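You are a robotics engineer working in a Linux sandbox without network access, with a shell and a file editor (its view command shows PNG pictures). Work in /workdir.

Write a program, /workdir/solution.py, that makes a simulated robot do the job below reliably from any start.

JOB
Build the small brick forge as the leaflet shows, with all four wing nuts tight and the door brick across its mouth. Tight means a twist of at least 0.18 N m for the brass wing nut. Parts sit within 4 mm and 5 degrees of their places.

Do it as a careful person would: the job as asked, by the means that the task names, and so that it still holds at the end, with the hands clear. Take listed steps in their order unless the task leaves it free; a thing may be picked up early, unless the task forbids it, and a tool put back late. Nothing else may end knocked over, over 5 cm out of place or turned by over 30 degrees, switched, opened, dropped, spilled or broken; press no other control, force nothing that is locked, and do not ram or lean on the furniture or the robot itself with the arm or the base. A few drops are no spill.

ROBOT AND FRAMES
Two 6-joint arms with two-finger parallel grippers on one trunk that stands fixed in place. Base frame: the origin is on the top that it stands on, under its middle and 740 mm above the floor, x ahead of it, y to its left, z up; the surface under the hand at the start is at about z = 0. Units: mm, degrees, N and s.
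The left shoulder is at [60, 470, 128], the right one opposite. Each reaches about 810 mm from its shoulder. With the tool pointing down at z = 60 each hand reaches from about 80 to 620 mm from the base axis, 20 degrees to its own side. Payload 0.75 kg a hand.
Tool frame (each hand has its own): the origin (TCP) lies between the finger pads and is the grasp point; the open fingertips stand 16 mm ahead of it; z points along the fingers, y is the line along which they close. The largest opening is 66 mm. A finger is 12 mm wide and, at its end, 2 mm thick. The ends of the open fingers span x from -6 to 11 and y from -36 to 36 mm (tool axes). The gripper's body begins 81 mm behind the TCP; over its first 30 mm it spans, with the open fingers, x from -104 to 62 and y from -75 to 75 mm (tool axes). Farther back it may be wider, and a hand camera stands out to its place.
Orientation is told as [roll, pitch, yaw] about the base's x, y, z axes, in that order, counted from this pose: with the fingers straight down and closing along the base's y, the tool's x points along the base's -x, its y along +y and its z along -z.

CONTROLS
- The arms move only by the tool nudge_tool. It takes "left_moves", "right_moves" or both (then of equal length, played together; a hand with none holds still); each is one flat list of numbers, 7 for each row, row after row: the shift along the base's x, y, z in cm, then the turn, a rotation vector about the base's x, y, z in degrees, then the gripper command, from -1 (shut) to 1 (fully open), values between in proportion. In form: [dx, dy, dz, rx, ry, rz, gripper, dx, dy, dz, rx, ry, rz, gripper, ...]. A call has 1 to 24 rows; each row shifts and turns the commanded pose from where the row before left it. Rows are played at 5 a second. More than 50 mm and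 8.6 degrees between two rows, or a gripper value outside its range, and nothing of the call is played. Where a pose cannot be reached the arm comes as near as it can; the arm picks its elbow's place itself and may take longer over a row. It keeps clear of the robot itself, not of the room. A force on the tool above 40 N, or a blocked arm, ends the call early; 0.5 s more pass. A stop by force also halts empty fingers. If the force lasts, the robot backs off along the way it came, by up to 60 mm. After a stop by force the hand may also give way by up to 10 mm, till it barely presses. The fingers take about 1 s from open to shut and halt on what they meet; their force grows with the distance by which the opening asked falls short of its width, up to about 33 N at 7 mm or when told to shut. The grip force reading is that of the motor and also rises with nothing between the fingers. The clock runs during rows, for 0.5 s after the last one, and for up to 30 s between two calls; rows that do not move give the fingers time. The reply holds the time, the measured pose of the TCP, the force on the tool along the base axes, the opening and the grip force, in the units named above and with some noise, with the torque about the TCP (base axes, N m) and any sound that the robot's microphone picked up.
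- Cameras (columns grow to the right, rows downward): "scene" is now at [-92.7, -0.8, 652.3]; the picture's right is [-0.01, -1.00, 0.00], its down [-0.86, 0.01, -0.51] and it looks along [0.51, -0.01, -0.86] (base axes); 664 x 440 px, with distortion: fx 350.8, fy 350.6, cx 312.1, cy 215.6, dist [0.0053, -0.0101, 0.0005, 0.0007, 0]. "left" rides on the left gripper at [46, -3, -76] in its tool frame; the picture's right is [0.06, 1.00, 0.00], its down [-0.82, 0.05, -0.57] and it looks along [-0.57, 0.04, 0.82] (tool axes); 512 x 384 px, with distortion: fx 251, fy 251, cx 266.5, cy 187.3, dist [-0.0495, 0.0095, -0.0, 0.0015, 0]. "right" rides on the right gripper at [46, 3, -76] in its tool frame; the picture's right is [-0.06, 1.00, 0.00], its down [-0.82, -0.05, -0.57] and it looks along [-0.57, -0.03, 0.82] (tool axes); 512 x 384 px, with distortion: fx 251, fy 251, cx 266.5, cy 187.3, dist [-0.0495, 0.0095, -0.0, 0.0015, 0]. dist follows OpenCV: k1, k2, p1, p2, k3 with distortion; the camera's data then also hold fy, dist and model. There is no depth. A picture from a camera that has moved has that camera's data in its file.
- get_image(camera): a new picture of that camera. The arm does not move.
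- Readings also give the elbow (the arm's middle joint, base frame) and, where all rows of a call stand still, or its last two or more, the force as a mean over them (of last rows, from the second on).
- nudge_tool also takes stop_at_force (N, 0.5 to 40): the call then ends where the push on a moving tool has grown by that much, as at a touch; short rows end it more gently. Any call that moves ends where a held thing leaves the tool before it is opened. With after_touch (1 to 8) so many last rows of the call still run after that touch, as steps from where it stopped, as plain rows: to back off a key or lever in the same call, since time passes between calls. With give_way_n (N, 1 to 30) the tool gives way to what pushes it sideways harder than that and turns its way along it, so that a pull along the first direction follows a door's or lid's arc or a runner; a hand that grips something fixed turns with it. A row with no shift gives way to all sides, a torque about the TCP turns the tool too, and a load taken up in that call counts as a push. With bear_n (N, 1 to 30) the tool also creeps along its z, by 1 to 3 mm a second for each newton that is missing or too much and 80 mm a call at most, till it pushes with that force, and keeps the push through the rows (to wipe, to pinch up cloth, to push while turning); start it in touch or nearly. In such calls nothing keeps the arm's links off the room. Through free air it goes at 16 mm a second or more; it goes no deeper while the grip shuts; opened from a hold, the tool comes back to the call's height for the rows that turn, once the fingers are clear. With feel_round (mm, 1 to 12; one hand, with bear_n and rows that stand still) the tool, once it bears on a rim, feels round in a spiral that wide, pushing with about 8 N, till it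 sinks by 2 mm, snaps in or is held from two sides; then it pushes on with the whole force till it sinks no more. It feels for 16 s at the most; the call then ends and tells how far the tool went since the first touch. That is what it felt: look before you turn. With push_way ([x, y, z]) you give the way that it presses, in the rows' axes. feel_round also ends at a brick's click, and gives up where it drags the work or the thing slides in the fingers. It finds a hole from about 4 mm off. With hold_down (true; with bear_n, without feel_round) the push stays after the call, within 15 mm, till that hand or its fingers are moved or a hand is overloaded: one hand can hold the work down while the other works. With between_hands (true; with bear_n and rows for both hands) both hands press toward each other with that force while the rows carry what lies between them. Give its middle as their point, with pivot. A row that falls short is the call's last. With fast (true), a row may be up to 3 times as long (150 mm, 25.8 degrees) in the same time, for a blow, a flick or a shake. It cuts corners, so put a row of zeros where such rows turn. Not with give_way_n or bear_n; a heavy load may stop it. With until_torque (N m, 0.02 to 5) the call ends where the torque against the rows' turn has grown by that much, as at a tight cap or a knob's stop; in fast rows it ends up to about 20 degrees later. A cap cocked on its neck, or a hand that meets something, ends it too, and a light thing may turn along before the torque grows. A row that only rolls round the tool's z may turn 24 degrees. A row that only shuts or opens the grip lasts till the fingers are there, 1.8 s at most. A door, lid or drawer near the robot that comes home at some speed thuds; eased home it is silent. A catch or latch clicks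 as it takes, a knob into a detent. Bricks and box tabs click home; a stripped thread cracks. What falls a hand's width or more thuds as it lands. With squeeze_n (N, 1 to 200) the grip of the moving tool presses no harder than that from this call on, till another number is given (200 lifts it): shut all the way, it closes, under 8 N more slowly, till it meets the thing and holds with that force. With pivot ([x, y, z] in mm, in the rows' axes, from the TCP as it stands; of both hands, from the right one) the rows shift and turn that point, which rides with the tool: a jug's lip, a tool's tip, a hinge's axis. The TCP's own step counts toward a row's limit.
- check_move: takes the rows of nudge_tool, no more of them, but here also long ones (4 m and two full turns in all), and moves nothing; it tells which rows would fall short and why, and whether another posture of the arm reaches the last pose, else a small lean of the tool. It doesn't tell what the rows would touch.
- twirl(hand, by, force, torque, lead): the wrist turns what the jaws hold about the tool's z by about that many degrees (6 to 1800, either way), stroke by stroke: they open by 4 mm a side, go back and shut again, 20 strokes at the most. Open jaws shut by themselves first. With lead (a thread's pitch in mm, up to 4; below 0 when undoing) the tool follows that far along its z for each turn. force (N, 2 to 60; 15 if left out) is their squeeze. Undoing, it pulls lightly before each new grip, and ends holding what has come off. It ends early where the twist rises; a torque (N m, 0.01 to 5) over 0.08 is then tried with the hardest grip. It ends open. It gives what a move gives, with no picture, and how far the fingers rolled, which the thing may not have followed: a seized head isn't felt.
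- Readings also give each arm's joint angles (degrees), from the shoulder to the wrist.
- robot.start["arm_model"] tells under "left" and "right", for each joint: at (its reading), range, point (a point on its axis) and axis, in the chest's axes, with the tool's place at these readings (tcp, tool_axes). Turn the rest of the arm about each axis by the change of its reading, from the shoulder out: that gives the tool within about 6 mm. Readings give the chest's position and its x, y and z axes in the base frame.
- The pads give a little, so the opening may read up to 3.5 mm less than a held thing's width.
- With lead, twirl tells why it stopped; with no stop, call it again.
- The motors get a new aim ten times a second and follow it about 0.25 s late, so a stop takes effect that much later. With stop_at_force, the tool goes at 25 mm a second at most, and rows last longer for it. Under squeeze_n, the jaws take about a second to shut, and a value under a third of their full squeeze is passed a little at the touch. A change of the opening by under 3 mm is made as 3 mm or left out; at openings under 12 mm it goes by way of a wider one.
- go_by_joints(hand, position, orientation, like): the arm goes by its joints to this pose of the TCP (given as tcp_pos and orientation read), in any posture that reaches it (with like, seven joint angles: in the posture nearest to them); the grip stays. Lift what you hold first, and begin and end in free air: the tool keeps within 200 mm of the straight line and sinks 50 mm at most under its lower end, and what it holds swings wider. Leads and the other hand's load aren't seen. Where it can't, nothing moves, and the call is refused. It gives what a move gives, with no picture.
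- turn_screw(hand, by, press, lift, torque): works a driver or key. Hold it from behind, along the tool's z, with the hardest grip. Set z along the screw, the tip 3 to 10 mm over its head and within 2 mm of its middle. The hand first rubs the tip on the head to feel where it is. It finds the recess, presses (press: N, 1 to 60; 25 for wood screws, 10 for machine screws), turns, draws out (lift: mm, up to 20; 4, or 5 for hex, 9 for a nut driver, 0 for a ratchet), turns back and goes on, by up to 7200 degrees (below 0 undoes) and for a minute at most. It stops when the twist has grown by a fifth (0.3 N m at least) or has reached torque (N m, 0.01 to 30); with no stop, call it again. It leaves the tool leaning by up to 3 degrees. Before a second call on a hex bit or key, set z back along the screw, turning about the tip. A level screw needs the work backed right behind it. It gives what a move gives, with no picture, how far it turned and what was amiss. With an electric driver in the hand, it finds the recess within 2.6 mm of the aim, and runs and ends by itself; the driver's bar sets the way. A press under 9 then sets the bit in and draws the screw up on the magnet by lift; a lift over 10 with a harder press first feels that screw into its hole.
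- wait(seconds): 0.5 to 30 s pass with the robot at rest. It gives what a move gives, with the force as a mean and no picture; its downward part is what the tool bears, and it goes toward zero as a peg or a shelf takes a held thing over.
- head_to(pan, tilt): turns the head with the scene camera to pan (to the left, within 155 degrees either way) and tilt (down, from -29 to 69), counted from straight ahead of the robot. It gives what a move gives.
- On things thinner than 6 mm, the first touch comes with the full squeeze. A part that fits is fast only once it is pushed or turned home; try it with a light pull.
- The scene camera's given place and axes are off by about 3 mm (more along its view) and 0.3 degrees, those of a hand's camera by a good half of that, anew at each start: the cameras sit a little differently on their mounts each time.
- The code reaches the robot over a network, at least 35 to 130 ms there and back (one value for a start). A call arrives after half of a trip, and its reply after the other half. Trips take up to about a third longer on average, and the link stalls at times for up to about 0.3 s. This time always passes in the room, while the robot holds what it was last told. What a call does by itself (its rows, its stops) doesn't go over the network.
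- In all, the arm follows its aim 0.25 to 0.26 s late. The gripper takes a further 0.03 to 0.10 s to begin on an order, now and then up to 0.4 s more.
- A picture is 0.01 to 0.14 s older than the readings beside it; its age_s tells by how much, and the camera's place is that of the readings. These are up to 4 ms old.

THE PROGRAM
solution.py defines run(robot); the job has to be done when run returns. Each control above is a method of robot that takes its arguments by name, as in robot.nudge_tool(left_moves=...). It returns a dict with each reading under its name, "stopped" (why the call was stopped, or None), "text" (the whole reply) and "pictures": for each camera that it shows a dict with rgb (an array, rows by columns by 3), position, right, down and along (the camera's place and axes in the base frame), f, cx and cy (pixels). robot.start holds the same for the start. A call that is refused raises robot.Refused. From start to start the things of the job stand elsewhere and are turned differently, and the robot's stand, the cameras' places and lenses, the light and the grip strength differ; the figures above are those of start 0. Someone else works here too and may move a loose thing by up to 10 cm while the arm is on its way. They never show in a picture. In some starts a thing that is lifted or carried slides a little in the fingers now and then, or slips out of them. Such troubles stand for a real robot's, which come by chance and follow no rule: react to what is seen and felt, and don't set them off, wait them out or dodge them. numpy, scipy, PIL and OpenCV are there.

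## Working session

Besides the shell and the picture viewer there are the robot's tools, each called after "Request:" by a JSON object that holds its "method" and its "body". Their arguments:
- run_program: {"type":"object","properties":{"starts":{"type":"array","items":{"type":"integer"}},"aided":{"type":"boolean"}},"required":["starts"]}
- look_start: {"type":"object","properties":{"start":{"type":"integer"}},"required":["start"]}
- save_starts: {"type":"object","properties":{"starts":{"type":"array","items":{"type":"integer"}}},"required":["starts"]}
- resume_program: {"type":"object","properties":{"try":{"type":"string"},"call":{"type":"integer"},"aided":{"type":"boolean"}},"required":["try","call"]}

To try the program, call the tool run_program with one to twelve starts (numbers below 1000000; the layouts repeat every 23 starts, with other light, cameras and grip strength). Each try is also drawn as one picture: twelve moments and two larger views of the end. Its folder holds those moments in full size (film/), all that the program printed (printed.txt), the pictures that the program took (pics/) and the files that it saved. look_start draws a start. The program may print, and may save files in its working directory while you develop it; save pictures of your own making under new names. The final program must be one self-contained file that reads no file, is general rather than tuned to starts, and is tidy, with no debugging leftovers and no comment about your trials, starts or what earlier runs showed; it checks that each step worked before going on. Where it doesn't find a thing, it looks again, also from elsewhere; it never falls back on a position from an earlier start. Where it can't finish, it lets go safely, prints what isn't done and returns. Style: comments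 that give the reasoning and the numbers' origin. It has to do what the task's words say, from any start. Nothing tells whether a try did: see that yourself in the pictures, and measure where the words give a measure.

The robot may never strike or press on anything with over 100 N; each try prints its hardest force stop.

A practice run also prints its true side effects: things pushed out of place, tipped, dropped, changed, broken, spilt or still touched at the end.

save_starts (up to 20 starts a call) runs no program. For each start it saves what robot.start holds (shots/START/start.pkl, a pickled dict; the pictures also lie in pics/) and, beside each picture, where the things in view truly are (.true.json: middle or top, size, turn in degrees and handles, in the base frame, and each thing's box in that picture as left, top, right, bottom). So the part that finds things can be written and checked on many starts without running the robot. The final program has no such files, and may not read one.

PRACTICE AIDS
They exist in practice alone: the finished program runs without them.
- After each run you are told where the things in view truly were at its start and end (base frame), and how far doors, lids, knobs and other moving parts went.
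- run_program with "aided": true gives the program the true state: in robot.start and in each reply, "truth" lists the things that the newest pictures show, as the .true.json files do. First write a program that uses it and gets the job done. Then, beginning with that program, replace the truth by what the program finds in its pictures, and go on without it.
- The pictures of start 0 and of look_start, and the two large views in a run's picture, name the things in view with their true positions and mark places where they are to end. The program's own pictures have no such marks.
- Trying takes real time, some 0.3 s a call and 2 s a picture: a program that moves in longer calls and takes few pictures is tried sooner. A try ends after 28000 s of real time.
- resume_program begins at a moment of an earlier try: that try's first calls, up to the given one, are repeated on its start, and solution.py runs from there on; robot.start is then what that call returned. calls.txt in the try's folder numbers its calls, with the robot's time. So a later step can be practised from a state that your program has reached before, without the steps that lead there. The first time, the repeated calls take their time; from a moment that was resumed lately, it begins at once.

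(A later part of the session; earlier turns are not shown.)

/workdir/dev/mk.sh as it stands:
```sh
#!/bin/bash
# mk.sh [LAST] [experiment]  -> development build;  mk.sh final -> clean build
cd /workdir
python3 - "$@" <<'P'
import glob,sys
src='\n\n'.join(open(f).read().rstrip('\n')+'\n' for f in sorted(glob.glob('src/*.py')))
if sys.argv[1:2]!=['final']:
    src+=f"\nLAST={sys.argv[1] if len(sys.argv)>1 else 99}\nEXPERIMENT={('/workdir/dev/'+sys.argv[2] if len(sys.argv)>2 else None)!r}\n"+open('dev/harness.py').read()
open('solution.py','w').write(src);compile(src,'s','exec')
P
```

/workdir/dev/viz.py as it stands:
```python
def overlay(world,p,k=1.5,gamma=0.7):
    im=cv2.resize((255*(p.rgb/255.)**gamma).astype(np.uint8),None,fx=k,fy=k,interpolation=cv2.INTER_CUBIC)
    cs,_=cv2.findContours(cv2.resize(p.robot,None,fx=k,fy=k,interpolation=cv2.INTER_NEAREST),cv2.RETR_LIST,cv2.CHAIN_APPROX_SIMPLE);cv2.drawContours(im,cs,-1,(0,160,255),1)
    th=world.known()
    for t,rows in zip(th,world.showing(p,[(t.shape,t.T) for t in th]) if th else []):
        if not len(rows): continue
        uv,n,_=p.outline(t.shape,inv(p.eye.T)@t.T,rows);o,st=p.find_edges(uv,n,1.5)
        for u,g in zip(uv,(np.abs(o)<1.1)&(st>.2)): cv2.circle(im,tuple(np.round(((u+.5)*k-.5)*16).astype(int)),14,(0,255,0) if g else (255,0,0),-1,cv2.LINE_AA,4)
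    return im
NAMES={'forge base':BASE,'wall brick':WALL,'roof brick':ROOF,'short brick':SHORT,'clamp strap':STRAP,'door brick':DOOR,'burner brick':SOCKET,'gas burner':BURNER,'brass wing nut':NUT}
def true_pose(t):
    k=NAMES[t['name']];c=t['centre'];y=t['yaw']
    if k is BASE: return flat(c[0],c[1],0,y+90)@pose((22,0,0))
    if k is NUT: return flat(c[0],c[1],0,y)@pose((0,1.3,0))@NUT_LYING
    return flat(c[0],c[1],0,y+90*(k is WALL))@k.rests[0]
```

```bash
cd /workdir; cat src/50_world.py
```

```text
# ---------------------------------------------------------------------------
# What is where. One Kalman filter holds the poses of all things together with the errors of the
# cameras and arms, so every picture of a known thing also calibrates the arm that took it.
# ---------------------------------------------------------------------------

# The head's post, which leans back, and the feet of the two arms.
FIXTURES = Shape([cone(6, 0, (0, 20), (55, 55), 20), shifted(cone(5, 0, (10, 560), (30, 30)), turn(Y, -13), 20)]
                 + [s for y in (470, -470) for s in (cone(60, y, (0, 20), (112, 112), 20), cone(60, y, (20, 150), (80, 75), 20),
                                                     box((-160, 0), (y - 60, y + 60), (0, 90), 20))])
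ARM_DRIFT, HEAD_DRIFT = spread(0.5, 0.1), spread(0.5, 0.05)
ON_TABLE = np.array([1, 1, 0.03, 0.03, 0.03, 1])  # a thing that lies on something is unsure only along it


def on_table(P):
    return (P[..., 0] > -60) & (P[..., 0] < 730) & (np.abs(P[..., 1]) < 690)


class Node:
    """A thing or a camera. Its pose is kept in the frame of what carries it: the table, the base or an arm."""

    def __init__(self, kind=None, local=None, parent=None):
        self.kind, self.local, self.parent = kind, local, parent
        self.shape = kind and kind.shape
        self.at = None
        self.unsure = False  # has to be searched for before its edges can be followed
        self.doubts = 0  # pictures in a row that should have shown it and did not
        self.sketchy = False  # only its place is known, not how it lies
        self.built_in = False
        self.failures = 0  # tries to put it in its place that came to nothing
        self.merit = 0.0  # how well it fitted when it was found
        self.last_seen = None

    @property
    def T(self):
        return self.local if self.parent is None else self.parent.T @ self.local

    def slopes(self, size):
        """How the pose, as a twist about the origin, changes with the world's state."""
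        J = np.zeros((6, size)) if self.parent is None else self.parent.slopes(size)
        J[:, self.at] = lever(self.T[:3, 3], np.eye(3) if self.parent is None else self.parent.T[:3, :3])
        return J

    def correct(self, step):
        if self.local is not None:
            self.local = twisted(self.local, step)


class World:
    def __init__(self, robot):
        self.robot = robot
        self.random = np.random.default_rng(0)
        self.arms = [Arm(robot, side) for side in ("left", "right")]
        self.head = Node(local=np.eye(4))
        self.eyes = {"scene": Node(local=np.eye(4), parent=self.head)}
        self.eyes.update({arm.side: Node(parent=arm) for arm in self.arms})
        self.last_view = {}
        self.things = [Node(kind) for kind in KINDS for _ in range(kind.count)]
        self.base = self.things[0]
        self.rack = []  # where straps were seen on their rack, which stays behind
        self.nodes = [*self.arms, self.head, *self.eyes.values(), *self.things]
        self.size = 0
        for node in self.nodes:
            node.at = slice(self.size, self.size + getattr(node, "ERRORS", 6))
            self.size = node.at.stop
        self.P = np.zeros((self.size, self.size))
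        self.reset(self.eyes["scene"], spread((3, 3, 4), 0.3))
        for arm in self.arms:
            joints = np.diag(np.square([1.5, 0.8, 0.8, 3.0, 1.5, 2.5]))
            self.reset(arm, block_diag(joints, spread(3, (0.35, 0.35, 0)), ARM_DRIFT))
            picture = Picture(robot.start["pictures"][arm.side])
            told = inv(arm.told) @ picture.told
            mount, fit = find_mount(picture, told, arm.width, self.random)
            self.eyes[arm.side].local = mount if fit > 0.5 else told
            self.reset(self.eyes[arm.side], spread(0.4 if fit > 0.5 else 2, 0.18))

    def reset(self, node, covariance):
        self.P[node.at], self.P[:, node.at] = 0, 0
        self.P[node.at, node.at] = covariance

    def set(self, thing, T, covariance, parent=None):
        """Starts a thing afresh at a pose, which is unsure by a covariance in its parent's axes."""
        thing.parent, thing.local = parent, T if parent is None else inv(parent.T) @ T
        thing.unsure, thing.sketchy, thing.doubts = True, False, 0
        self.reset(thing, covariance)

    def set_down(self, thing, T, mm, degrees, parent=None):
        self.set(thing, T, spread(mm, degrees) * ON_TABLE ** 2, parent)

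    def loosen(self, thing, covariance):
        """Allows for a thing having moved a little."""
        self.P[thing.at, thing.at] += covariance
        thing.unsure = True

    def lose(self, thing):
        if thing.local is not None:
            thing.last_seen = thing.T if thing.parent is None else None
        thing.local, thing.parent, thing.built_in = None, None, False

    def known(self, kind=None):
        return [t for t in self.things if t.local is not None and kind in (None, t.kind)]

    def correct(self, step):
        for node in self.nodes:
            node.correct(step[node.at])

    def take(self, camera):
        """A new picture, with the robot masked out and the colours sorted."""
        picture = Picture(self.robot.get_image(camera=camera)["pictures"][camera])
        picture.eye = eye = self.eyes[camera]
        far, angle = gap(self.last_view.get(camera, np.eye(4)), picture.told)
        self.last_view[camera] = picture.told
        if camera == "scene":
            self.recall(picture)
        else:
            # What the arm's model leaves unexplained holds for about a hand's length of travel.
            arm, kept = eye.parent, math.exp(-(far + 3 * angle) / 200)
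            arm.drift = arm.drift * kept
            at = slice(arm.at.stop - 6, arm.at.stop)
            self.P[at] *= kept
            self.P[:, at] *= kept
            self.P[at, at] += (1 - kept ** 2) * ARM_DRIFT
        into = inv(eye.T)
        for arm in self.arms:
            if arm is eye.parent:
                for cloud in finger_outlines(arm.width):
                    picture.paint(picture.robot, move(inv(eye.local), cloud), 4)
                if arm.load and arm.load.kind is NUT:  # its wing tips show in front of the fingers
                    picture.paint(picture.robot, move(into @ arm.load.T, NUT.shape.corners), 7, 0)
                continue
            hull = 44 * unit(np.array(list(itertools.product((1, 0, -1), repeat=3))))
            bodies = [ball + hull for ball in arm.balls(arm.q)] + [move(arm.T, s.corners) for s in gripper(OPEN).solids]
            for corners in bodies:
                if move(into, corners)[:, 2].min() > 20:
                    picture.paint(picture.robot, move(into, corners), 3)
        grid = np.mgrid[4:picture.width:12, 4:picture.height:12].reshape(2, -1).T.astype(float)
        table = self.on_plane(picture, grid, 0)
        bare = on_table(table) & picture.clear(grid)
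        picture.sort_colours(grid[bare & (picture.pick(self.covered(picture), grid) == 0)])
        return picture

    def recall(self, picture):
        """Puts the head where it was for one of its pictures."""
        self.head.local = picture.told
        self.reset(self.head, HEAD_DRIFT)

    def on_plane(self, picture, pixels, z):
        T = picture.eye.T
        rays = picture.rays(pixels) @ T[:3, :3].T
        return T[:3, 3] + rays * ((z - T[2, 3]) / np.minimum(rays[:, 2], -1e-3))[:, None]

    def covered(self, picture):
        """A mask of the pixels that known things account for."""
        mask, into = np.zeros_like(picture.robot), inv(picture.eye.T)
        for shape, T in [(FIXTURES, np.eye(4))] + [(t.shape, t.T) for t in self.known()]:
            for solid in shape.solids:
                Q = move(into @ T, solid.corners)
                if Q[:, 2].min() > 5:
                    picture.paint(mask, Q, 1)
        return mask

    def showing(self, picture, placed):
        """For each (shape, pose), the edge points that the picture should show, thinned to about 3 px apart."""
        camera, found = picture.eye.T, []
        for shape, T in placed:
            rows = np.flatnonzero(shape.facing(move(inv(T), camera[:3, 3])))
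            Q = move(inv(camera) @ T, shape.points[rows])
            pixels = picture.project(Q)
            good = picture.clear(pixels) & (Q[:, 2] > 20)
            _, firsts = np.unique(pixels[good] // 3 @ [1, 1000], return_index=True)
            found.append(rows[good][np.sort(firsts)])
        points = np.vstack([move(T, shape.points[rows]) for (shape, T), rows in zip(placed, found)])
        hidden = np.zeros(len(points), bool)
        sight = unit(points - camera[:3, 3])
        for shape, T in [(FIXTURES, np.eye(4))] + [(t.shape, t.T) for t in self.known()] + placed[:len(placed) == 1]:
            middle = move(T, shape.middle) - camera[:3, 3]
            near = np.flatnonzero((middle @ middle - (sight @ middle) ** 2 < shape.radius ** 2) & ~hidden)
            eye, local = move(inv(T), camera[:3, 3]), move(inv(T), points[near])
            for solid in shape.solids if len(near) else ():
                hidden[near] |= solid.hides(eye, local, 0.7)
        return [rows[~h] for rows, h in zip(found, np.split(hidden, np.cumsum([len(rows) for rows in found])))]

    def support(self, picture, shape, T, rows):
        """The share of these edge points at which the picture has an edge, within a pixel or the 0.55 mm
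        to which the shapes are known."""
        pixels, normals, Q = picture.outline(shape, inv(picture.eye.T) @ T, rows)
        near = np.clip(0.55 * picture.f[0] / Q[:, 2], 1.1, 2.5)
        offsets, strengths = picture.find_edges(pixels, normals, near.max() + 0.4)
        return float(((np.abs(offsets) < near) & (strengths > 0.2)).mean())

    def score(self, picture, kind, poses, rows, blur):
        """How well a kind of thing fits the picture at each of many poses: by its edges, and a little by its colour."""
        poses = inv(picture.eye.T) @ poses
        pixels, normals, _ = picture.outline(kind.shape, poses, rows)
        eyes = -np.einsum("nji,nj->ni", poses[:, :3, :3], poses[:, :3, 3])
        shown = kind.shape.facing(eyes, rows) & picture.clear(pixels)
        edges = (picture.edge_support(pixels, normals, blur) * shown).sum(1) / (shown.sum(1) + 0.1 * len(rows))
        return edges + 0.4 * self.tint(picture, kind, poses)

    def tint(self, picture, kind, poses, alone=False):
        """The share of a thing's core that has its colour, for poses in the camera's frame.
        For a thing that lies alone, that colour counts against it where it runs on past the ends."""
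        def share(colour, points):
            pixels = picture.project(move_many(poses, points))
            clear = picture.clear(pixels)
            return (picture.pick(picture.colours[colour], pixels) * clear).sum(-1) / (clear.sum(-1) + 0.5)
        best = np.max([share(*mark) for mark in [(kind.colour, kind.core), *kind.marks]], 0)
        return best - (0.8 * share(kind.colour, kind.beyond) if alone else 0)

    def search(self, picture, placed, centre, covariance, pixels, count):
        """The twist about a centre, drawn from a covariance, that best lays some (kind, pose, rows) on the
        picture. Rounds of guesses close in on it while the edges are sharpened from a blur of so many pixels."""
        root = np.linalg.cholesky(covariance + 1e-12 * np.eye(6))
        total = sum(len(rows) for _, _, rows in placed)
        placed = [(kind, T, rows[::math.ceil(total / (70 + 20 * len(placed)))]) for kind, T, rows in placed]
        guesses = np.vstack([np.zeros(6), self.random.normal(size=(count, 6))])
        for blur in [b for b in (10, 6, 6, 3, 3) if b <= max(3, 0.7 * pixels)] + [1.5, 1.5]:
            moves = twisted_many(pose(centre), guesses @ root.T) @ pose(-centre)
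            scores = sum(len(rows) * self.score(picture, kind, moves @ T, rows, blur) for kind, T, rows in placed)
            scores = scores / sum(len(rows) for _, _, rows in placed) - 0.003 * (guesses ** 2).sum(1)
            best = guesses[np.argsort(-scores)[:max(8, count // 60)]]
            jitter = self.random.multivariate_normal(np.zeros(6), 0.4 * np.cov(best.T) + 1e-4 * np.eye(6), max(60, count // 4))
            guesses = np.vstack([best, best[self.random.integers(0, len(best), len(jitter))] + jitter])
        return root @ best[0]

    def fit(self, picture, things):
        """Corrects the state from the edges of these things. Returns the support of each that was in view."""
        eye = picture.eye
        rows = dict(zip(things, self.showing(picture, [(t.shape, t.T) for t in things]))) if things else {}
        things = sorted((t for t in things if len(rows[t]) >= 12), key=lambda t: -len(rows[t]))
        if not things:
            return {}
        total = np.zeros(self.size)
        # How unsure the best seen thing is against the camera tells whether a search has to come first.
        lead = things[0]
        centre = move(lead.T, lead.shape.points[rows[lead]].mean(0))
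        J = lever(-centre) @ (lead.slopes(self.size) - eye.slopes(self.size))
        S = J @ self.P @ J.T + spread(0.01, 0.001)
        unsure = math.sqrt(np.trace(S[:3, :3]) + np.trace(S[3:, 3:]) * lead.shape.radius ** 2 / 3)
        pixels = unsure * picture.f[0] / norm(centre - eye.T[:3, 3])
        if pixels > 2.5:
            placed = [(t.kind, t.T, rows[t]) for t in things[:8]]
            total = self.P @ J.T @ np.linalg.solve(S, self.search(picture, placed, centre, S, pixels, 2500 if pixels > 8 else 600))
            self.correct(total)
        supports = {}
        for reach in (4, 3, 2, None, 2, 1.5):
            if reach in (4, None):
                rows = dict(zip(things, self.showing(picture, [(t.shape, t.T) for t in things])))
                things = [t for t in things if len(rows[t]) >= 12]
            if reach is None:  # things that do not fit are not where they were thought to be
                supports = {t: self.support(picture, t.shape, t.T, rows[t]) for t in things}
                things = [t for t in things if supports[t] > 0.45]
            if not things:
                self.correct(-total)
                return supports
            if reach:
                H, g = self.weigh_edges(picture, things, rows, reach)
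                gain = np.eye(self.size) + self.P @ H
                step = np.linalg.solve(gain, self.P @ g - total)
                self.correct(step)
                total = total + step
        self.P = np.linalg.solve(gain, self.P)
        self.P = (self.P + self.P.T) / 2
        for thing in things:
            thing.unsure = False
        return supports

    def weigh_edges(self, picture, things, rows, reach):
        """The normal equations that the edges found within reach pixels give for the state."""
        camera, of_eye = picture.eye.T, picture.eye.slopes(self.size)
        H, g = np.zeros((self.size, self.size)), np.zeros(self.size)
        for thing in things:
            pixels, normals, Q = picture.outline(thing.shape, inv(camera) @ thing.T, rows[thing])
            offsets, strengths = picture.find_edges(pixels, normals, reach)
            weights = np.clip((strengths - 0.15) / 0.5, 0, 1) / (1 + (offsets / (0.25 * reach)) ** 2) ** 2 / 0.5 ** 2
            points = move(camera, Q)
            centre = points.mean(0)
            pull = np.einsum("ni,nij->nj", normals, picture.slopes(Q)) @ camera[:3, :3].T
            A = np.c_[pull, np.cross(points - centre, pull)]
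            own = A.T @ (A * weights[:, None])
            # Shading shifts all edges of a thing alike, by about 0.25 px, however many there are.
            shift = 0.25 * Q[:, 2].mean() / picture.f[0]
            damp = np.linalg.inv(np.eye(6) + own @ spread(shift, shift / thing.shape.radius / DEG))
            J = lever(-centre) @ (thing.slopes(self.size) - of_eye)
            H += J.T @ damp @ own @ J
            g += J.T @ damp @ A.T @ (weights * offsets)
        return H, g

    def look(self, camera):
        """Takes a picture and learns from all known things in it. The picture keeps their supports."""
        picture = self.take(camera)
        here = picture.eye.T[:3, 3]
        # The edges of a thing under 14 px in radius blur into one another; paper and wood are not measured exactly.
        things = [t for t in self.known() if t.kind not in (LEAFLET, HOLDER) and not t.sketchy
                  and t.shape.radius * picture.f[0] / norm(t.T[:3, 3] - here) > 14]
        unsure = [t for t in things if t.unsure]
        picture.supports = self.fit(picture, [t for t in things if not t.unsure])
        for thing in sorted(unsure, key=lambda t: -t.shape.radius):
            picture.supports.update(self.fit(picture, [thing]))
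        for thing, support in picture.supports.items():
            if support > 0.45:
                thing.doubts = 0
            elif support < 0.3 and self.in_view(picture, thing) > 0.5:
                thing.doubts += 1
        return picture

    def in_view(self, picture, thing):
        """The share of a thing that is neither hidden nor outside the picture."""
        camera, points = picture.eye.T, move(thing.T, thing.kind.core)
        seen = picture.clear(picture.project(move(inv(camera), points)))
        for other in self.known():
            for solid in other.shape.solids if other is not thing else ():
                seen &= ~solid.hides(move(inv(other.T), camera[:3, 3]), move(inv(other.T), points), 1)
        return seen.mean()

    def forge(self):
        """The base and all that has been built onto it."""
        return [thing for thing in self.known() if thing is self.base or thing.built_in]

    def candidates(self, picture, kind, rest, colour, core, free, near, radius):
        """Places where a thing of this kind may lie in this way, going by one of its colours, each with its merit."""
        v, u = np.nonzero((picture.colours[colour] > 0.6) & free)
        if len(u) < 3:
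            return []
        middle = move(rest, core.mean(0))
        spots = self.on_plane(picture, np.c_[u, v][self.random.integers(0, len(u), min(30000, 30 * len(u)))], middle[2])
        spots = spots[(norm(spots[:, :2] - near[:2], axis=1) < radius) & on_table(spots)][:10000]
        twists = np.c_[spots - middle, np.zeros((len(spots), 2)), self.random.uniform(-math.pi, math.pi, len(spots))]
        if not len(spots):
            return []
        if kind is LEAFLET:  # it faces the robot
            twists[:, 5] /= 12
        twists[:, :2] += self.random.normal(size=(len(spots), 2)) * (0.3 * kind.shape.radius if kind is NUT else 1)
        poses = twisted_many(pose(middle), twists) @ pose(-middle) @ rest
        into = inv(picture.eye.T)
        poses = poses[np.argsort(-self.tint(picture, kind, into @ poses, True))[:2500]]
        rows = np.sort(self.random.permutation(len(kind.shape.points))[:450 if kind is BURNER else 110])  # few of a round body's show
        size = kind.shape.radius * picture.f[0] / np.median(norm(spots - picture.eye.T[:3, 3], axis=1))
        poses = poses[np.argsort(-self.score(picture, kind, poses, rows, 6 if size > 60 else 3))]
        found = []
        while len(poses) and len(found) < 2 * kind.count + 3:
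            T, centre = poses[0], move(poses[0], kind.shape.middle)
            apart = np.abs(move(poses[0], kind.shape.corners[:6]) - move_many(poses, kind.shape.corners[:6])).max((1, 2))
            poses = poses[(apart > 0.5 * kind.shape.radius) & ((kind is BASE) | (kind is NUT) | (norm(poses[:, :3, 3] - T[:3, 3], axis=1) > 20))]
            wide = spread(2 + 0.06 * kind.shape.radius, 12 if kind is NUT else 5) * np.array([1, 1, 0, 0, 0, 1])
            facing = np.flatnonzero(kind.shape.facing(move(inv(T), picture.eye.T[:3, 3])))
            twist = self.search(picture, [(kind, T, facing)], centre, wide, 0.12 * size, 240)
            T = twisted(pose(centre), twist) @ pose(-centre) @ T
            found.append((self.merit(picture, kind, T, free), kind, T))
        return found

    def merit(self, picture, kind, T, free):
        """About 0.9 for a thing that is there and in full view, and under 0.5 for a chance fit."""
        rows = self.showing(picture, [(kind.shape, T)])[0]
        seen = inv(picture.eye.T) @ T
        bare = picture.pick(free, picture.project(move(seen, kind.core))).mean()
        if len(rows) < 12 or bare < 0.45 or not on_table(T[:3, 3]):
            return 0.0
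        pixels, normals, _ = picture.outline(kind.shape, seen, rows)
        edges = (self.support(picture, kind.shape, T, rows) + (picture.edge_support(pixels, normals, 1.5) > 0.25).mean()) / 2
        return edges + 0.4 * (self.tint(picture, kind, seen, True) - 1) + 0.3 * (bare - 1)

    def detect(self, picture, kinds, near=(300, 0), radius=800, usual=True, least=0.6):
        """Looks for the missing things of these kinds within a radius of a place, and returns those found."""
        free = (self.covered(picture) | picture.robot) == 0
        options = [option for kind in kinds if len(self.known(kind)) < kind.count
                   for rest in kind.rests[:1 if usual else None] for mark in [(kind.colour, kind.core), *kind.marks]
                   for option in self.candidates(picture, kind, rest, *mark, free, np.array(near), radius)]
        found = []
        for merit, kind, T in sorted(options, key=lambda option: -option[0]):
            missing = [t for t in self.things if t.kind is kind and t.local is None]
            taken = any(t.shape.distance(move(inv(t.T) @ T, kind.core)).min() < -0.5 for t in self.known())
            if merit > least and missing and not taken:
                missing[0].merit = merit
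                self.set_down(missing[0], T, 3, 4)
                found.append(missing[0])
                if kind is STRAP and T[2, 3] > 10:
                    self.rack = self.rack[-1:] + [T]
        for thing in found:
            if thing.kind not in (LEAFLET, HOLDER):
                self.fit(picture, [thing])
        return found

    def spot_nuts(self, picture):
        """From afar a wing nut is just a speck of brass; how it lies is left to a closer look."""
        brass = (picture.colours["brass"] > 0.7) & ((self.covered(picture) | picture.robot) == 0)
        _, labels = cv2.connectedComponents(cv2.dilate(brass.astype(np.uint8), np.ones((3, 3))))
        specks = [np.argwhere((labels == i) & brass)[:, ::-1] for i in range(1, labels.max() + 1)]
        for pixels in sorted(specks, key=lambda s: -len(s)):
            spot = self.on_plane(picture, pixels.mean(0, keepdims=True), 6)[0]
            area = len(pixels) * (norm(spot - picture.eye.T[:3, 3]) / picture.f[0]) ** 2  # 150 to 400 mm2 for a whole nut
            missing = [t for t in self.things if t.kind is NUT and t.local is None]
            if (missing and 50 < area < 1200 and on_table(spot)
                    and all(norm(t.T[:2, 3] - spot[:2]) > 25 for t in self.known(NUT))):
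                self.set_down(missing[0], flat(*spot[:2], 0, 0), 5, 5)
                missing[0].sketchy = True
```

```bash
cd /workdir; echo 2000 > dev/CAP; dev/mk.sh; wc -l solution.py; free -m
```

```text
2283 solution.py
               total        used        free      shared  buff/cache   available
Mem:            3984         350        3518          13         342        3634
Swap:              0           0           0
```

Request:
{"method": "run_program", "body": {"starts": [0,1,4,5,6,8,9,14], "aided": true}}

```text
start 0: the program ran to its end; ended at 752 s after 391 calls; force stops 0; side effects: bf strap is still touched; picture: runs/028_start0/film.png
truly, at the start (base frame, mm): forge base middle [196.0, -31.0, 74.0], turned -88.0 degrees; wall brick middle [240.0, 113.0, 16.0], turned -97.0 degrees; wall brick middle [260.0, 190.0, 16.0], turned -88.0 degrees; wall brick middle [319.0, 255.0, 16.0], turned -85.0 degrees; wall brick middle [265.0, 444.0, 16.0], turned -4.0 degrees; short brick middle [526.0, 230.0, 16.0], turned -132.0 degrees; roof brick middle [180.0, -245.0, 16.0], turned -89.0 degrees; clamp strap middle [234.0, -445.0, 15.0], turned 32.0 degrees; short brick middle [391.0, -128.0, 16.0], turned 66.0 degrees; roof brick middle [320.0, -291.0, 16.0], turned -85.0 degrees; clamp strap middle [264.0, -493.0, 15.0], turned 32.0 degrees; burner brick middle [429.0, -271.0, 28.0], turned -82.0 degrees; gas burner middle [202.0, 317.0, 74.0], turned -74.0 degrees; door brick middle [359.0, 24.0, 37.0], turned -97.0 degrees; brass wing nut middle [248.0, -334.0, 5.0], turned 109.0 degrees; brass wing nut middle [519.0, -554.0, 5.0], turned 168.0 degrees
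truly, at the end (base frame, mm): forge base middle [196.0, -31.0, 74.0], turned -88.0 degrees; wall brick middle [215.0, 29.0, 54.0], turned 92.0 degrees; wall brick middle [221.0, -88.0, 54.0], turned -88.0 degrees; wall brick middle [216.0, 29.0, 86.0], turned -87.0 degrees; wall brick middle [221.0, -89.0, 86.0], turned 92.0 degrees; short brick middle [275.0, -26.0, 86.0], turned 92.0 degrees; roof brick middle [269.0, -28.0, 118.0], turned -88.0 degrees; clamp strap middle [268.0, -31.0, 176.0], turned 92.0 degrees; short brick middle [275.0, -28.0, 54.0], turned 93.0 degrees; roof brick middle [166.0, -33.0, 118.0], turned -88.0 degrees; clamp strap middle [264.0, -493.0, 15.0], turned 32.0 degrees; burner brick middle [429.0, -271.0, 28.0], turned -82.0 degrees; gas burner middle [202.0, 317.0, 74.0], turned -74.0 degrees; door brick middle [359.0, 24.0, 37.0], turned -97.0 degrees; brass wing nut middle [248.0, -334.0, 5.0], turned 109.0 degrees; brass wing nut middle [519.0, -554.0, 5.0], turned 168.0 degrees
Stopped: gave up on the strap: no way to bring the strap to its place.
Not done: strap, strap, wing nut, wing nut, wing nut, wing nut, burner brick, burner, door brick.
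calls 391 time 752.4 cpu 198 done 8 troubles 28

start 1: the program ran to its end; ended at 1611 s after 967 calls; force stops 0; side effects: none; picture: runs/028_start1/film.png
truly, at the start (base frame, mm): forge base middle [313.0, -90.0, 74.0], turned -90.0 degrees; wall brick middle [292.0, 51.0, 16.0], turned -84.0 degrees; wall brick middle [173.0, 172.0, 16.0], turned -100.0 degrees; wall brick middle [128.0, -27.0, 16.0], turned -153.0 degrees; wall brick middle [293.0, 355.0, 16.0], turned 126.0 degrees; short brick middle [492.0, 8.0, 16.0], turned 36.0 degrees; roof brick middle [62.0, -184.0, 16.0], turned -156.0 degrees; clamp strap middle [265.0, -434.0, 15.0], turned -8.0 degrees; short brick middle [485.0, 214.0, 16.0], turned -145.0 degrees; roof brick middle [585.0, -432.0, 16.0], turned -19.0 degrees; clamp strap middle [257.0, -490.0, 15.0], turned -8.0 degrees; burner brick middle [368.0, -300.0, 28.0], turned -141.0 degrees; gas burner middle [421.0, 131.0, 74.0], turned -130.0 degrees; door brick middle [497.0, -162.0, 37.0], turned 90.0 degrees; brass wing nut middle [397.0, -540.0, 5.0], turned 104.0 degrees; brass wing nut middle [407.0, -640.0, 5.0], turned -79.0 degrees
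truly, at the end (base frame, mm): forge base middle [313.0, -90.0, 74.0], turned -90.0 degrees; wall brick middle [335.0, -31.0, 54.0], turned 90.0 degrees; wall brick middle [336.0, -32.0, 86.0], turned 90.0 degrees; wall brick middle [336.0, -149.0, 54.0], turned -90.0 degrees; wall brick middle [334.0, -150.0, 86.0], turned -90.0 degrees; roof brick middle [385.0, -91.0, 118.0], turned 90.0 degrees; clamp strap middle [385.0, -90.0, 136.0], turned 90.0 degrees; roof brick middle [283.0, -91.0, 118.0], turned 90.0 degrees; clamp strap middle [285.0, -89.0, 136.0], turned 90.0 degrees; burner brick middle [335.0, -90.0, 130.0], turned -90.0 degrees; gas burner middle [335.0, -91.0, 181.0], turned -100.0 degrees; door brick middle [239.0, -90.0, 75.0], turned -90.0 degrees; brass wing nut middle [284.0, -31.0, 148.0], turned 21.0 degrees; brass wing nut middle [284.0, -149.0, 148.0], turned -159.0 degrees; brass wing nut middle [386.0, -149.0, 148.0], turned 5.0 degrees; brass wing nut middle [386.0, -31.0, 148.0], turned -11.0 degrees
The forge is built and its wing nuts are tight.
calls 967 time 1610.6 cpu 107 done 17 troubles 1

start 4: the program ran to its end; ended at 1643 s after 961 calls; force stops 0; side effects: none; picture: runs/028_start4/film.png
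truly, at the start (base frame, mm): forge base middle [299.0, -126.0, 74.0], turned -89.0 degrees; wall brick middle [342.0, 63.0, 16.0], turned -155.0 degrees; wall brick middle [100.0, -18.0, 16.0], turned 10.0 degrees; wall brick middle [159.0, 186.0, 16.0], turned -70.0 degrees; wall brick middle [379.0, 210.0, 16.0], turned -63.0 degrees; short brick middle [473.0, -100.0, 16.0], turned 114.0 degrees; roof brick middle [35.0, -202.0, 16.0], turned -139.0 degrees; clamp strap middle [349.0, -490.0, 15.0], turned -20.0 degrees; short brick middle [200.0, 331.0, 16.0], turned 13.0 degrees; roof brick middle [302.0, -351.0, 16.0], turned -23.0 degrees; clamp strap middle [330.0, -543.0, 15.0], turned -20.0 degrees; burner brick middle [517.0, -368.0, 28.0], turned -91.0 degrees; gas burner middle [560.0, 287.0, 74.0], turned 26.0 degrees; door brick middle [422.0, 435.0, 37.0], turned 130.0 degrees; brass wing nut middle [181.0, -527.0, 5.0], turned 60.0 degrees; brass wing nut middle [462.0, -176.0, 5.0], turned 24.0 degrees
truly, at the end (base frame, mm): forge base middle [299.0, -126.0, 74.0], turned -89.0 degrees; wall brick middle [320.0, -67.0, 54.0], turned -88.0 degrees; wall brick middle [322.0, -185.0, 54.0], turned 91.0 degrees; wall brick middle [321.0, -186.0, 86.0], turned 91.0 degrees; wall brick middle [320.0, -66.0, 86.0], turned -89.0 degrees; roof brick middle [270.0, -126.0, 118.0], turned -89.0 degrees; clamp strap middle [372.0, -124.0, 136.0], turned 91.0 degrees; roof brick middle [371.0, -126.0, 118.0], turned -89.0 degrees; clamp strap middle [270.0, -127.0, 136.0], turned 91.0 degrees; burner brick middle [320.0, -126.0, 130.0], turned 91.0 degrees; gas burner middle [320.0, -125.0, 181.0], turned 20.0 degrees; door brick middle [227.0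, -128.0, 75.0], turned -88.0 degrees; brass wing nut middle [269.0, -68.0, 148.0], turned 4.0 degrees; brass wing nut middle [373.0, -184.0, 148.0], turned -176.0 degrees; brass wing nut middle [371.0, -66.0, 148.0], turned -160.0 degrees; brass wing nut middle [271.0, -186.0, 148.0], turned 16.0 degrees
The forge is built and its wing nuts are tight.
calls 961 time 1643.0 cpu 112 done 17 troubles 3

start 5: the program ran to its end; ended at 1698 s after 962 calls; force stops 0; side effects: none; picture: runs/028_start5/film.png
truly, at the start (base frame, mm): forge base middle [282.0, 26.0, 74.0], turned -89.0 degrees; wall brick middle [87.0, 172.0, 16.0], turned 82.0 degrees; wall brick middle [97.0, 278.0, 16.0], turned -113.0 degrees; wall brick middle [265.0, 429.0, 16.0], turned -85.0 degrees; wall brick middle [594.0, 294.0, 16.0], turned 65.0 degrees; short brick middle [334.0, 189.0, 16.0], turned -162.0 degrees; roof brick middle [85.0, -174.0, 16.0], turned 26.0 degrees; clamp strap middle [246.0, -349.0, 15.0], turned 26.0 degrees; short brick middle [611.0, 422.0, 16.0], turned -1.0 degrees; roof brick middle [303.0, -200.0, 16.0], turned -113.0 degrees; clamp strap middle [271.0, -400.0, 15.0], turned 26.0 degrees; burner brick middle [452.0, -190.0, 28.0], turned 54.0 degrees; gas burner middle [367.0, 286.0, 74.0], turned -25.0 degrees; door brick middle [496.0, 70.0, 37.0], turned -118.0 degrees; brass wing nut middle [433.0, -83.0, 5.0], turned 18.0 degrees; brass wing nut middle [530.0, -329.0, 5.0], turned -172.0 degrees
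truly, at the end (base frame, mm): forge base middle [282.0, 27.0, 74.0], turned -89.0 degrees; wall brick middle [301.0, 87.0, 54.0], turned -89.0 degrees; wall brick middle [304.0, -33.0, 54.0], turned -89.0 degrees; wall brick middle [302.0, 86.0, 86.0], turned 91.0 degrees; wall brick middle [305.0, -31.0, 86.0], turned 91.0 degrees; roof brick middle [253.0, 26.0, 118.0], turned 91.0 degrees; clamp strap middle [354.0, 29.0, 136.0], turned 91.0 degrees; roof brick middle [354.0, 27.0, 118.0], turned -89.0 degrees; clamp strap middle [253.0, 27.0, 136.0], turned 91.0 degrees; burner brick middle [303.0, 27.0, 130.0], turned -89.0 degrees; gas burner middle [303.0, 28.0, 181.0], turned 57.0 degrees; door brick middle [207.0, 24.0, 75.0], turned -88.0 degrees; brass wing nut middle [353.0, 87.0, 148.0], turned 140.0 degrees; brass wing nut middle [355.0, -31.0, 148.0], turned 19.0 degrees; brass wing nut middle [251.0, 85.0, 148.0], turned 139.0 degrees; brass wing nut middle [253.0, -33.0, 148.0], turned 32.0 degrees
The forge is built and its wing nuts are tight.
calls 962 time 1698.4 cpu 114 done 17 troubles 3

start 6: the program ran to its end; ended at 1713 s after 997 calls; force stops 0; side effects: none; picture: runs/028_start6/film.png
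truly, at the start (base frame, mm): forge base middle [271.0, -51.0, 74.0], turned -88.0 degrees; wall brick middle [296.0, 117.0, 16.0], turned 80.0 degrees; wall brick middle [279.0, 187.0, 16.0], turned -91.0 degrees; wall brick middle [84.0, 122.0, 16.0], turned -179.0 degrees; wall brick middle [121.0, 292.0, 16.0], turned 134.0 degrees; short brick middle [484.0, 143.0, 16.0], turned -115.0 degrees; roof brick middle [155.0, -284.0, 16.0], turned 153.0 degrees; clamp strap middle [322.0, -408.0, 15.0], turned -5.0 degrees; short brick middle [515.0, 372.0, 16.0], turned -123.0 degrees; roof brick middle [346.0, -304.0, 16.0], turned -25.0 degrees; clamp strap middle [317.0, -464.0, 15.0], turned -5.0 degrees; burner brick middle [464.0, 0.0, 28.0], turned -62.0 degrees; gas burner middle [416.0, 278.0, 74.0], turned 26.0 degrees; door brick middle [268.0, 254.0, 37.0], turned -15.0 degrees; brass wing nut middle [437.0, -522.0, 5.0], turned 132.0 degrees; brass wing nut middle [486.0, -435.0, 5.0], turned -161.0 degrees
truly, at the end (base frame, mm): forge base middle [271.0, -51.0, 74.0], turned -88.0 degrees; wall brick middle [290.0, 9.0, 54.0], turned 92.0 degrees; wall brick middle [295.0, -110.0, 54.0], turned 92.0 degrees; wall brick middle [291.0, 8.0, 86.0], turned 92.0 degrees; wall brick middle [296.0, -108.0, 86.0], turned -88.0 degrees; roof brick middle [241.0, -52.0, 118.0], turned 92.0 degrees; clamp strap middle [344.0, -48.0, 136.0], turned 92.0 degrees; roof brick middle [344.0, -47.0, 118.0], turned 92.0 degrees; clamp strap middle [241.0, -51.0, 136.0], turned 92.0 degrees; burner brick middle [293.0, -51.0, 130.0], turned -88.0 degrees; gas burner middle [294.0, -52.0, 181.0], turned 101.0 degrees; door brick middle [194.0, -54.0, 75.0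], turned 92.0 degrees; brass wing nut middle [244.0, -111.0, 148.0], turned -163.0 degrees; brass wing nut middle [239.0, 7.0, 148.0], turned -143.0 degrees; brass wing nut middle [346.0, -107.0, 148.0], turned 9.0 degrees; brass wing nut middle [341.0, 11.0, 148.0], turned -53.0 degrees
The forge is built and its wing nuts are tight.
calls 997 time 1713.1 cpu 99 done 17 troubles 5

start 8: the program ran to its end; ended at 1603 s after 1002 calls; force stops 0; side effects: none; picture: runs/028_start8/film.png
truly, at the start (base frame, mm): forge base middle [314.0, 60.0, 74.0], turned -90.0 degrees; wall brick middle [133.0, 71.0, 16.0], turned -153.0 degrees; wall brick middle [266.0, 301.0, 16.0], turned -90.0 degrees; wall brick middle [283.0, 377.0, 16.0], turned -86.0 degrees; wall brick middle [259.0, 537.0, 16.0], turned 173.0 degrees; short brick middle [275.0, 212.0, 16.0], turned 37.0 degrees; roof brick middle [498.0, -124.0, 16.0], turned 106.0 degrees; clamp strap middle [368.0, -297.0, 15.0], turned 0.0 degrees; short brick middle [586.0, 385.0, 16.0], turned 155.0 degrees; roof brick middle [222.0, -130.0, 16.0], turned -122.0 degrees; clamp strap middle [368.0, -353.0, 15.0], turned 0.0 degrees; burner brick middle [389.0, -155.0, 28.0], turned -89.0 degrees; gas burner middle [622.0, 461.0, 74.0], turned -139.0 degrees; door brick middle [445.0, 274.0, 37.0], turned 105.0 degrees; brass wing nut middle [514.0, -363.0, 5.0], turned -84.0 degrees; brass wing nut middle [303.0, -437.0, 5.0], turned -9.0 degrees
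truly, at the end (base frame, mm): forge base middle [313.0, 60.0, 74.0], turned -90.0 degrees; wall brick middle [335.0, 2.0, 54.0], turned 90.0 degrees; wall brick middle [335.0, 119.0, 54.0], turned -90.0 degrees; wall brick middle [334.0, 119.0, 86.0], turned 90.0 degrees; wall brick middle [334.0, 1.0, 86.0], turned -90.0 degrees; roof brick middle [386.0, 59.0, 118.0], turned 90.0 degrees; clamp strap middle [387.0, 59.0, 136.0], turned -90.0 degrees; roof brick middle [283.0, 60.0, 118.0], turned -90.0 degrees; clamp strap middle [284.0, 61.0, 136.0], turned 90.0 degrees; burner brick middle [337.0, 60.0, 130.0], turned -90.0 degrees; gas burner middle [337.0, 59.0, 181.0], turned 165.0 degrees; door brick middle [240.0, 61.0, 75.0], turned 90.0 degrees; brass wing nut middle [386.0, 1.0, 148.0], turned -60.0 degrees; brass wing nut middle [284.0, 1.0, 148.0], turned -168.0 degrees; brass wing nut middle [284.0, 119.0, 148.0], turned -40.0 degrees; brass wing nut middle [386.0, 119.0, 148.0], turned -42.0 degrees
The forge is built and its wing nuts are tight.
calls 1002 time 1602.9 cpu 104 done 17 troubles 8

start 9: the program ran to its end; ended at 370 s after 238 calls; force stops 0; side effects: none; picture: runs/028_start9/film.png
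truly, at the start (base frame, mm): forge base middle [314.0, -90.0, 74.0], turned -90.0 degrees; wall brick middle [608.0, 188.0, 16.0], turned 97.0 degrees; wall brick middle [132.0, 60.0, 16.0], turned -91.0 degrees; wall brick middle [365.0, 210.0, 16.0], turned -81.0 degrees; wall brick middle [144.0, 163.0, 16.0], turned -104.0 degrees; short brick middle [501.0, -123.0, 16.0], turned -166.0 degrees; roof brick middle [95.0, -237.0, 16.0], turned -16.0 degrees; clamp strap middle [326.0, -453.0, 15.0], turned -13.0 degrees; short brick middle [295.0, 79.0, 16.0], turned -147.0 degrees; roof brick middle [239.0, -284.0, 16.0], turned -88.0 degrees; clamp strap middle [313.0, -508.0, 15.0], turned -13.0 degrees; burner brick middle [397.0, -305.0, 28.0], turned -90.0 degrees; gas burner middle [142.0, 362.0, 74.0], turned -157.0 degrees; door brick middle [442.0, 78.0, 37.0], turned -115.0 degrees; brass wing nut middle [515.0, -272.0, 5.0], turned -11.0 degrees; brass wing nut middle [380.0, -609.0, 5.0], turned 134.0 degrees
truly, at the end (base frame, mm): forge base middle [313.0, -90.0, 74.0], turned -90.0 degrees; wall brick middle [668.0, 166.0, 16.0], turned 95.0 degrees; wall brick middle [335.0, -32.0, 54.0], turned -90.0 degrees; wall brick middle [334.0, -149.0, 54.0], turned 90.0 degrees; wall brick middle [334.0, -30.0, 86.0], turned 90.0 degrees; short brick middle [393.0, -90.0, 54.0], turned -90.0 degrees; roof brick middle [95.0, -237.0, 16.0], turned -16.0 degrees; clamp strap middle [326.0, -453.0, 15.0], turned -13.0 degrees; short brick middle [295.0, 79.0, 16.0], turned -147.0 degrees; roof brick middle [239.0, -284.0, 16.0], turned -88.0 degrees; clamp strap middle [313.0, -508.0, 15.0], turned -13.0 degrees; burner brick middle [397.0, -305.0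, 28.0], turned -90.0 degrees; gas burner middle [142.0, 362.0, 74.0], turned -157.0 degrees; door brick middle [442.0, 78.0, 37.0], turned -115.0 degrees; brass wing nut middle [515.0, -272.0, 5.0], turned -11.0 degrees; brass wing nut middle [380.0, -609.0, 5.0], turned 134.0 degrees
Stopped: gave up on the wall brick: no way to bring the wall brick to its place.
Not done: wall brick, short brick, roof brick, roof brick, strap, strap, wing nut, wing nut, wing nut, wing nut, burner brick, burner, door brick.
calls 238 time 369.8 cpu 61 done 4 troubles 25

start 14: the program ran to its end; ended at 951 s after 598 calls; force stops 0; side effects: none; picture: runs/028_start14/film.png
truly, at the start (base frame, mm): forge base middle [342.0, 23.0, 74.0], turned -88.0 degrees; wall brick middle [336.0, 157.0, 16.0], turned -89.0 degrees; wall brick middle [256.0, 259.0, 16.0], turned -102.0 degrees; wall brick middle [599.0, 340.0, 16.0], turned -124.0 degrees; wall brick middle [217.0, 351.0, 16.0], turned 108.0 degrees; short brick middle [486.0, 202.0, 16.0], turned 97.0 degrees; roof brick middle [146.0, -129.0, 16.0], turned -79.0 degrees; clamp strap middle [354.0, -332.0, 15.0], turned 7.0 degrees; short brick middle [288.0, 509.0, 16.0], turned -8.0 degrees; roof brick middle [541.0, -305.0, 16.0], turned -106.0 degrees; clamp strap middle [361.0, -388.0, 15.0], turned 7.0 degrees; burner brick middle [322.0, -198.0, 28.0], turned -143.0 degrees; gas burner middle [515.0, 497.0, 74.0], turned 132.0 degrees; door brick middle [514.0, 57.0, 37.0], turned -96.0 degrees; brass wing nut middle [384.0, -480.0, 5.0], turned -138.0 degrees; brass wing nut middle [44.0, -270.0, 5.0], turned -81.0 degrees
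truly, at the end (base frame, mm): forge base middle [342.0, 23.0, 74.0], turned -88.0 degrees; wall brick middle [366.0, -35.0, 54.0], turned 92.0 degrees; wall brick middle [361.0, 83.0, 54.0], turned 92.0 degrees; wall brick middle [365.0, -35.0, 86.0], turned -87.0 degrees; wall brick middle [361.0, 83.0, 86.0], turned 93.0 degrees; short brick middle [421.0, 26.0, 54.0], turned -87.0 degrees; roof brick middle [413.0, 25.0, 118.0], turned -88.0 degrees; clamp strap middle [413.0, 26.0, 136.0], turned 92.0 degrees; short brick middle [422.0, 27.0, 86.0], turned 93.0 degrees; roof brick middle [311.0, 23.0, 118.0], turned 92.0 degrees; clamp strap middle [312.0, 22.0, 136.0], turned 92.0 degrees; burner brick middle [322.0, -198.0, 28.0], turned -143.0 degrees; gas burner middle [515.0, 497.0, 74.0], turned 132.0 degrees; door brick middle [514.0, 57.0, 37.0], turned -96.0 degrees; brass wing nut middle [384.0, -480.0, 5.0], turned -138.0 degrees; brass wing nut middle [44.0, -270.0, 5.0], turned -81.0 degrees
Stopped: gave up on the wing nut: the right arm was stopped: out of reach.
Not done: wing nut, wing nut, wing nut, burner brick, burner, door brick.
calls 598 time 951.5 cpu 128 done 11 troubles 24
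```

```bash
cd /workdir; cp -r src tmp/src_v3; for d in runs/028_*; do echo "== $d"; grep TROUBLE $d/notes.txt | sed 's/  */ /g' | awk '{k=$0; sub(/^\[[^]]*\]/,"",k); if(k!=p) print; p=k}' | head -14; done
```

```text
== runs/028_start0
[167 282s] TROUBLE the wall brick does not go down
[226 389s] TROUBLE the left arm was stopped: stopped in row 7 (left hand): the held thing left the tool; the commanded pose is now the measured one
[345 569s] TROUBLE the strap sits badly in the fingers
[347 572s] TROUBLE no way to bring the strap to its place
[391 752s] TROUBLE gave up on the strap: no way to bring the strap to its place
== runs/028_start1
[886 1484s] TROUBLE the burner is not where it was
== runs/028_start14
[509 825s] TROUBLE the right arm was stopped: out of reach
[597 949s] TROUBLE gave up on the wing nut: the right arm was stopped: out of reach
== runs/028_start4
[60 92s] TROUBLE the right arm was stopped: out of reach
[88 135s] TROUBLE the short brick is not where it was
[925 1575s] TROUBLE the door brick sits badly in the fingers
== runs/028_start5
[70 124s] TROUBLE the wall brick does not go down
[378 629s] TROUBLE the right arm was stopped: out of reach
== runs/028_start6
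[172 297s] TROUBLE the right arm was stopped: stopped in row 5 (right hand): the held thing left the tool; the commanded pose is now the measured one
[295 499s] TROUBLE the roof brick does not go down
[822 1404s] TROUBLE the right arm was stopped: out of reach
[910 1575s] TROUBLE no room for this grip on the burner brick
== runs/028_start8
[630 997s] TROUBLE the right arm was stopped: out of reach
== runs/028_start9
[161 283s] TROUBLE the wall brick is not where it was
[172 300s] TROUBLE no way to bring the wall brick to its place
[238 370s] TROUBLE gave up on the wall brick: no way to bring the wall brick to its place
```

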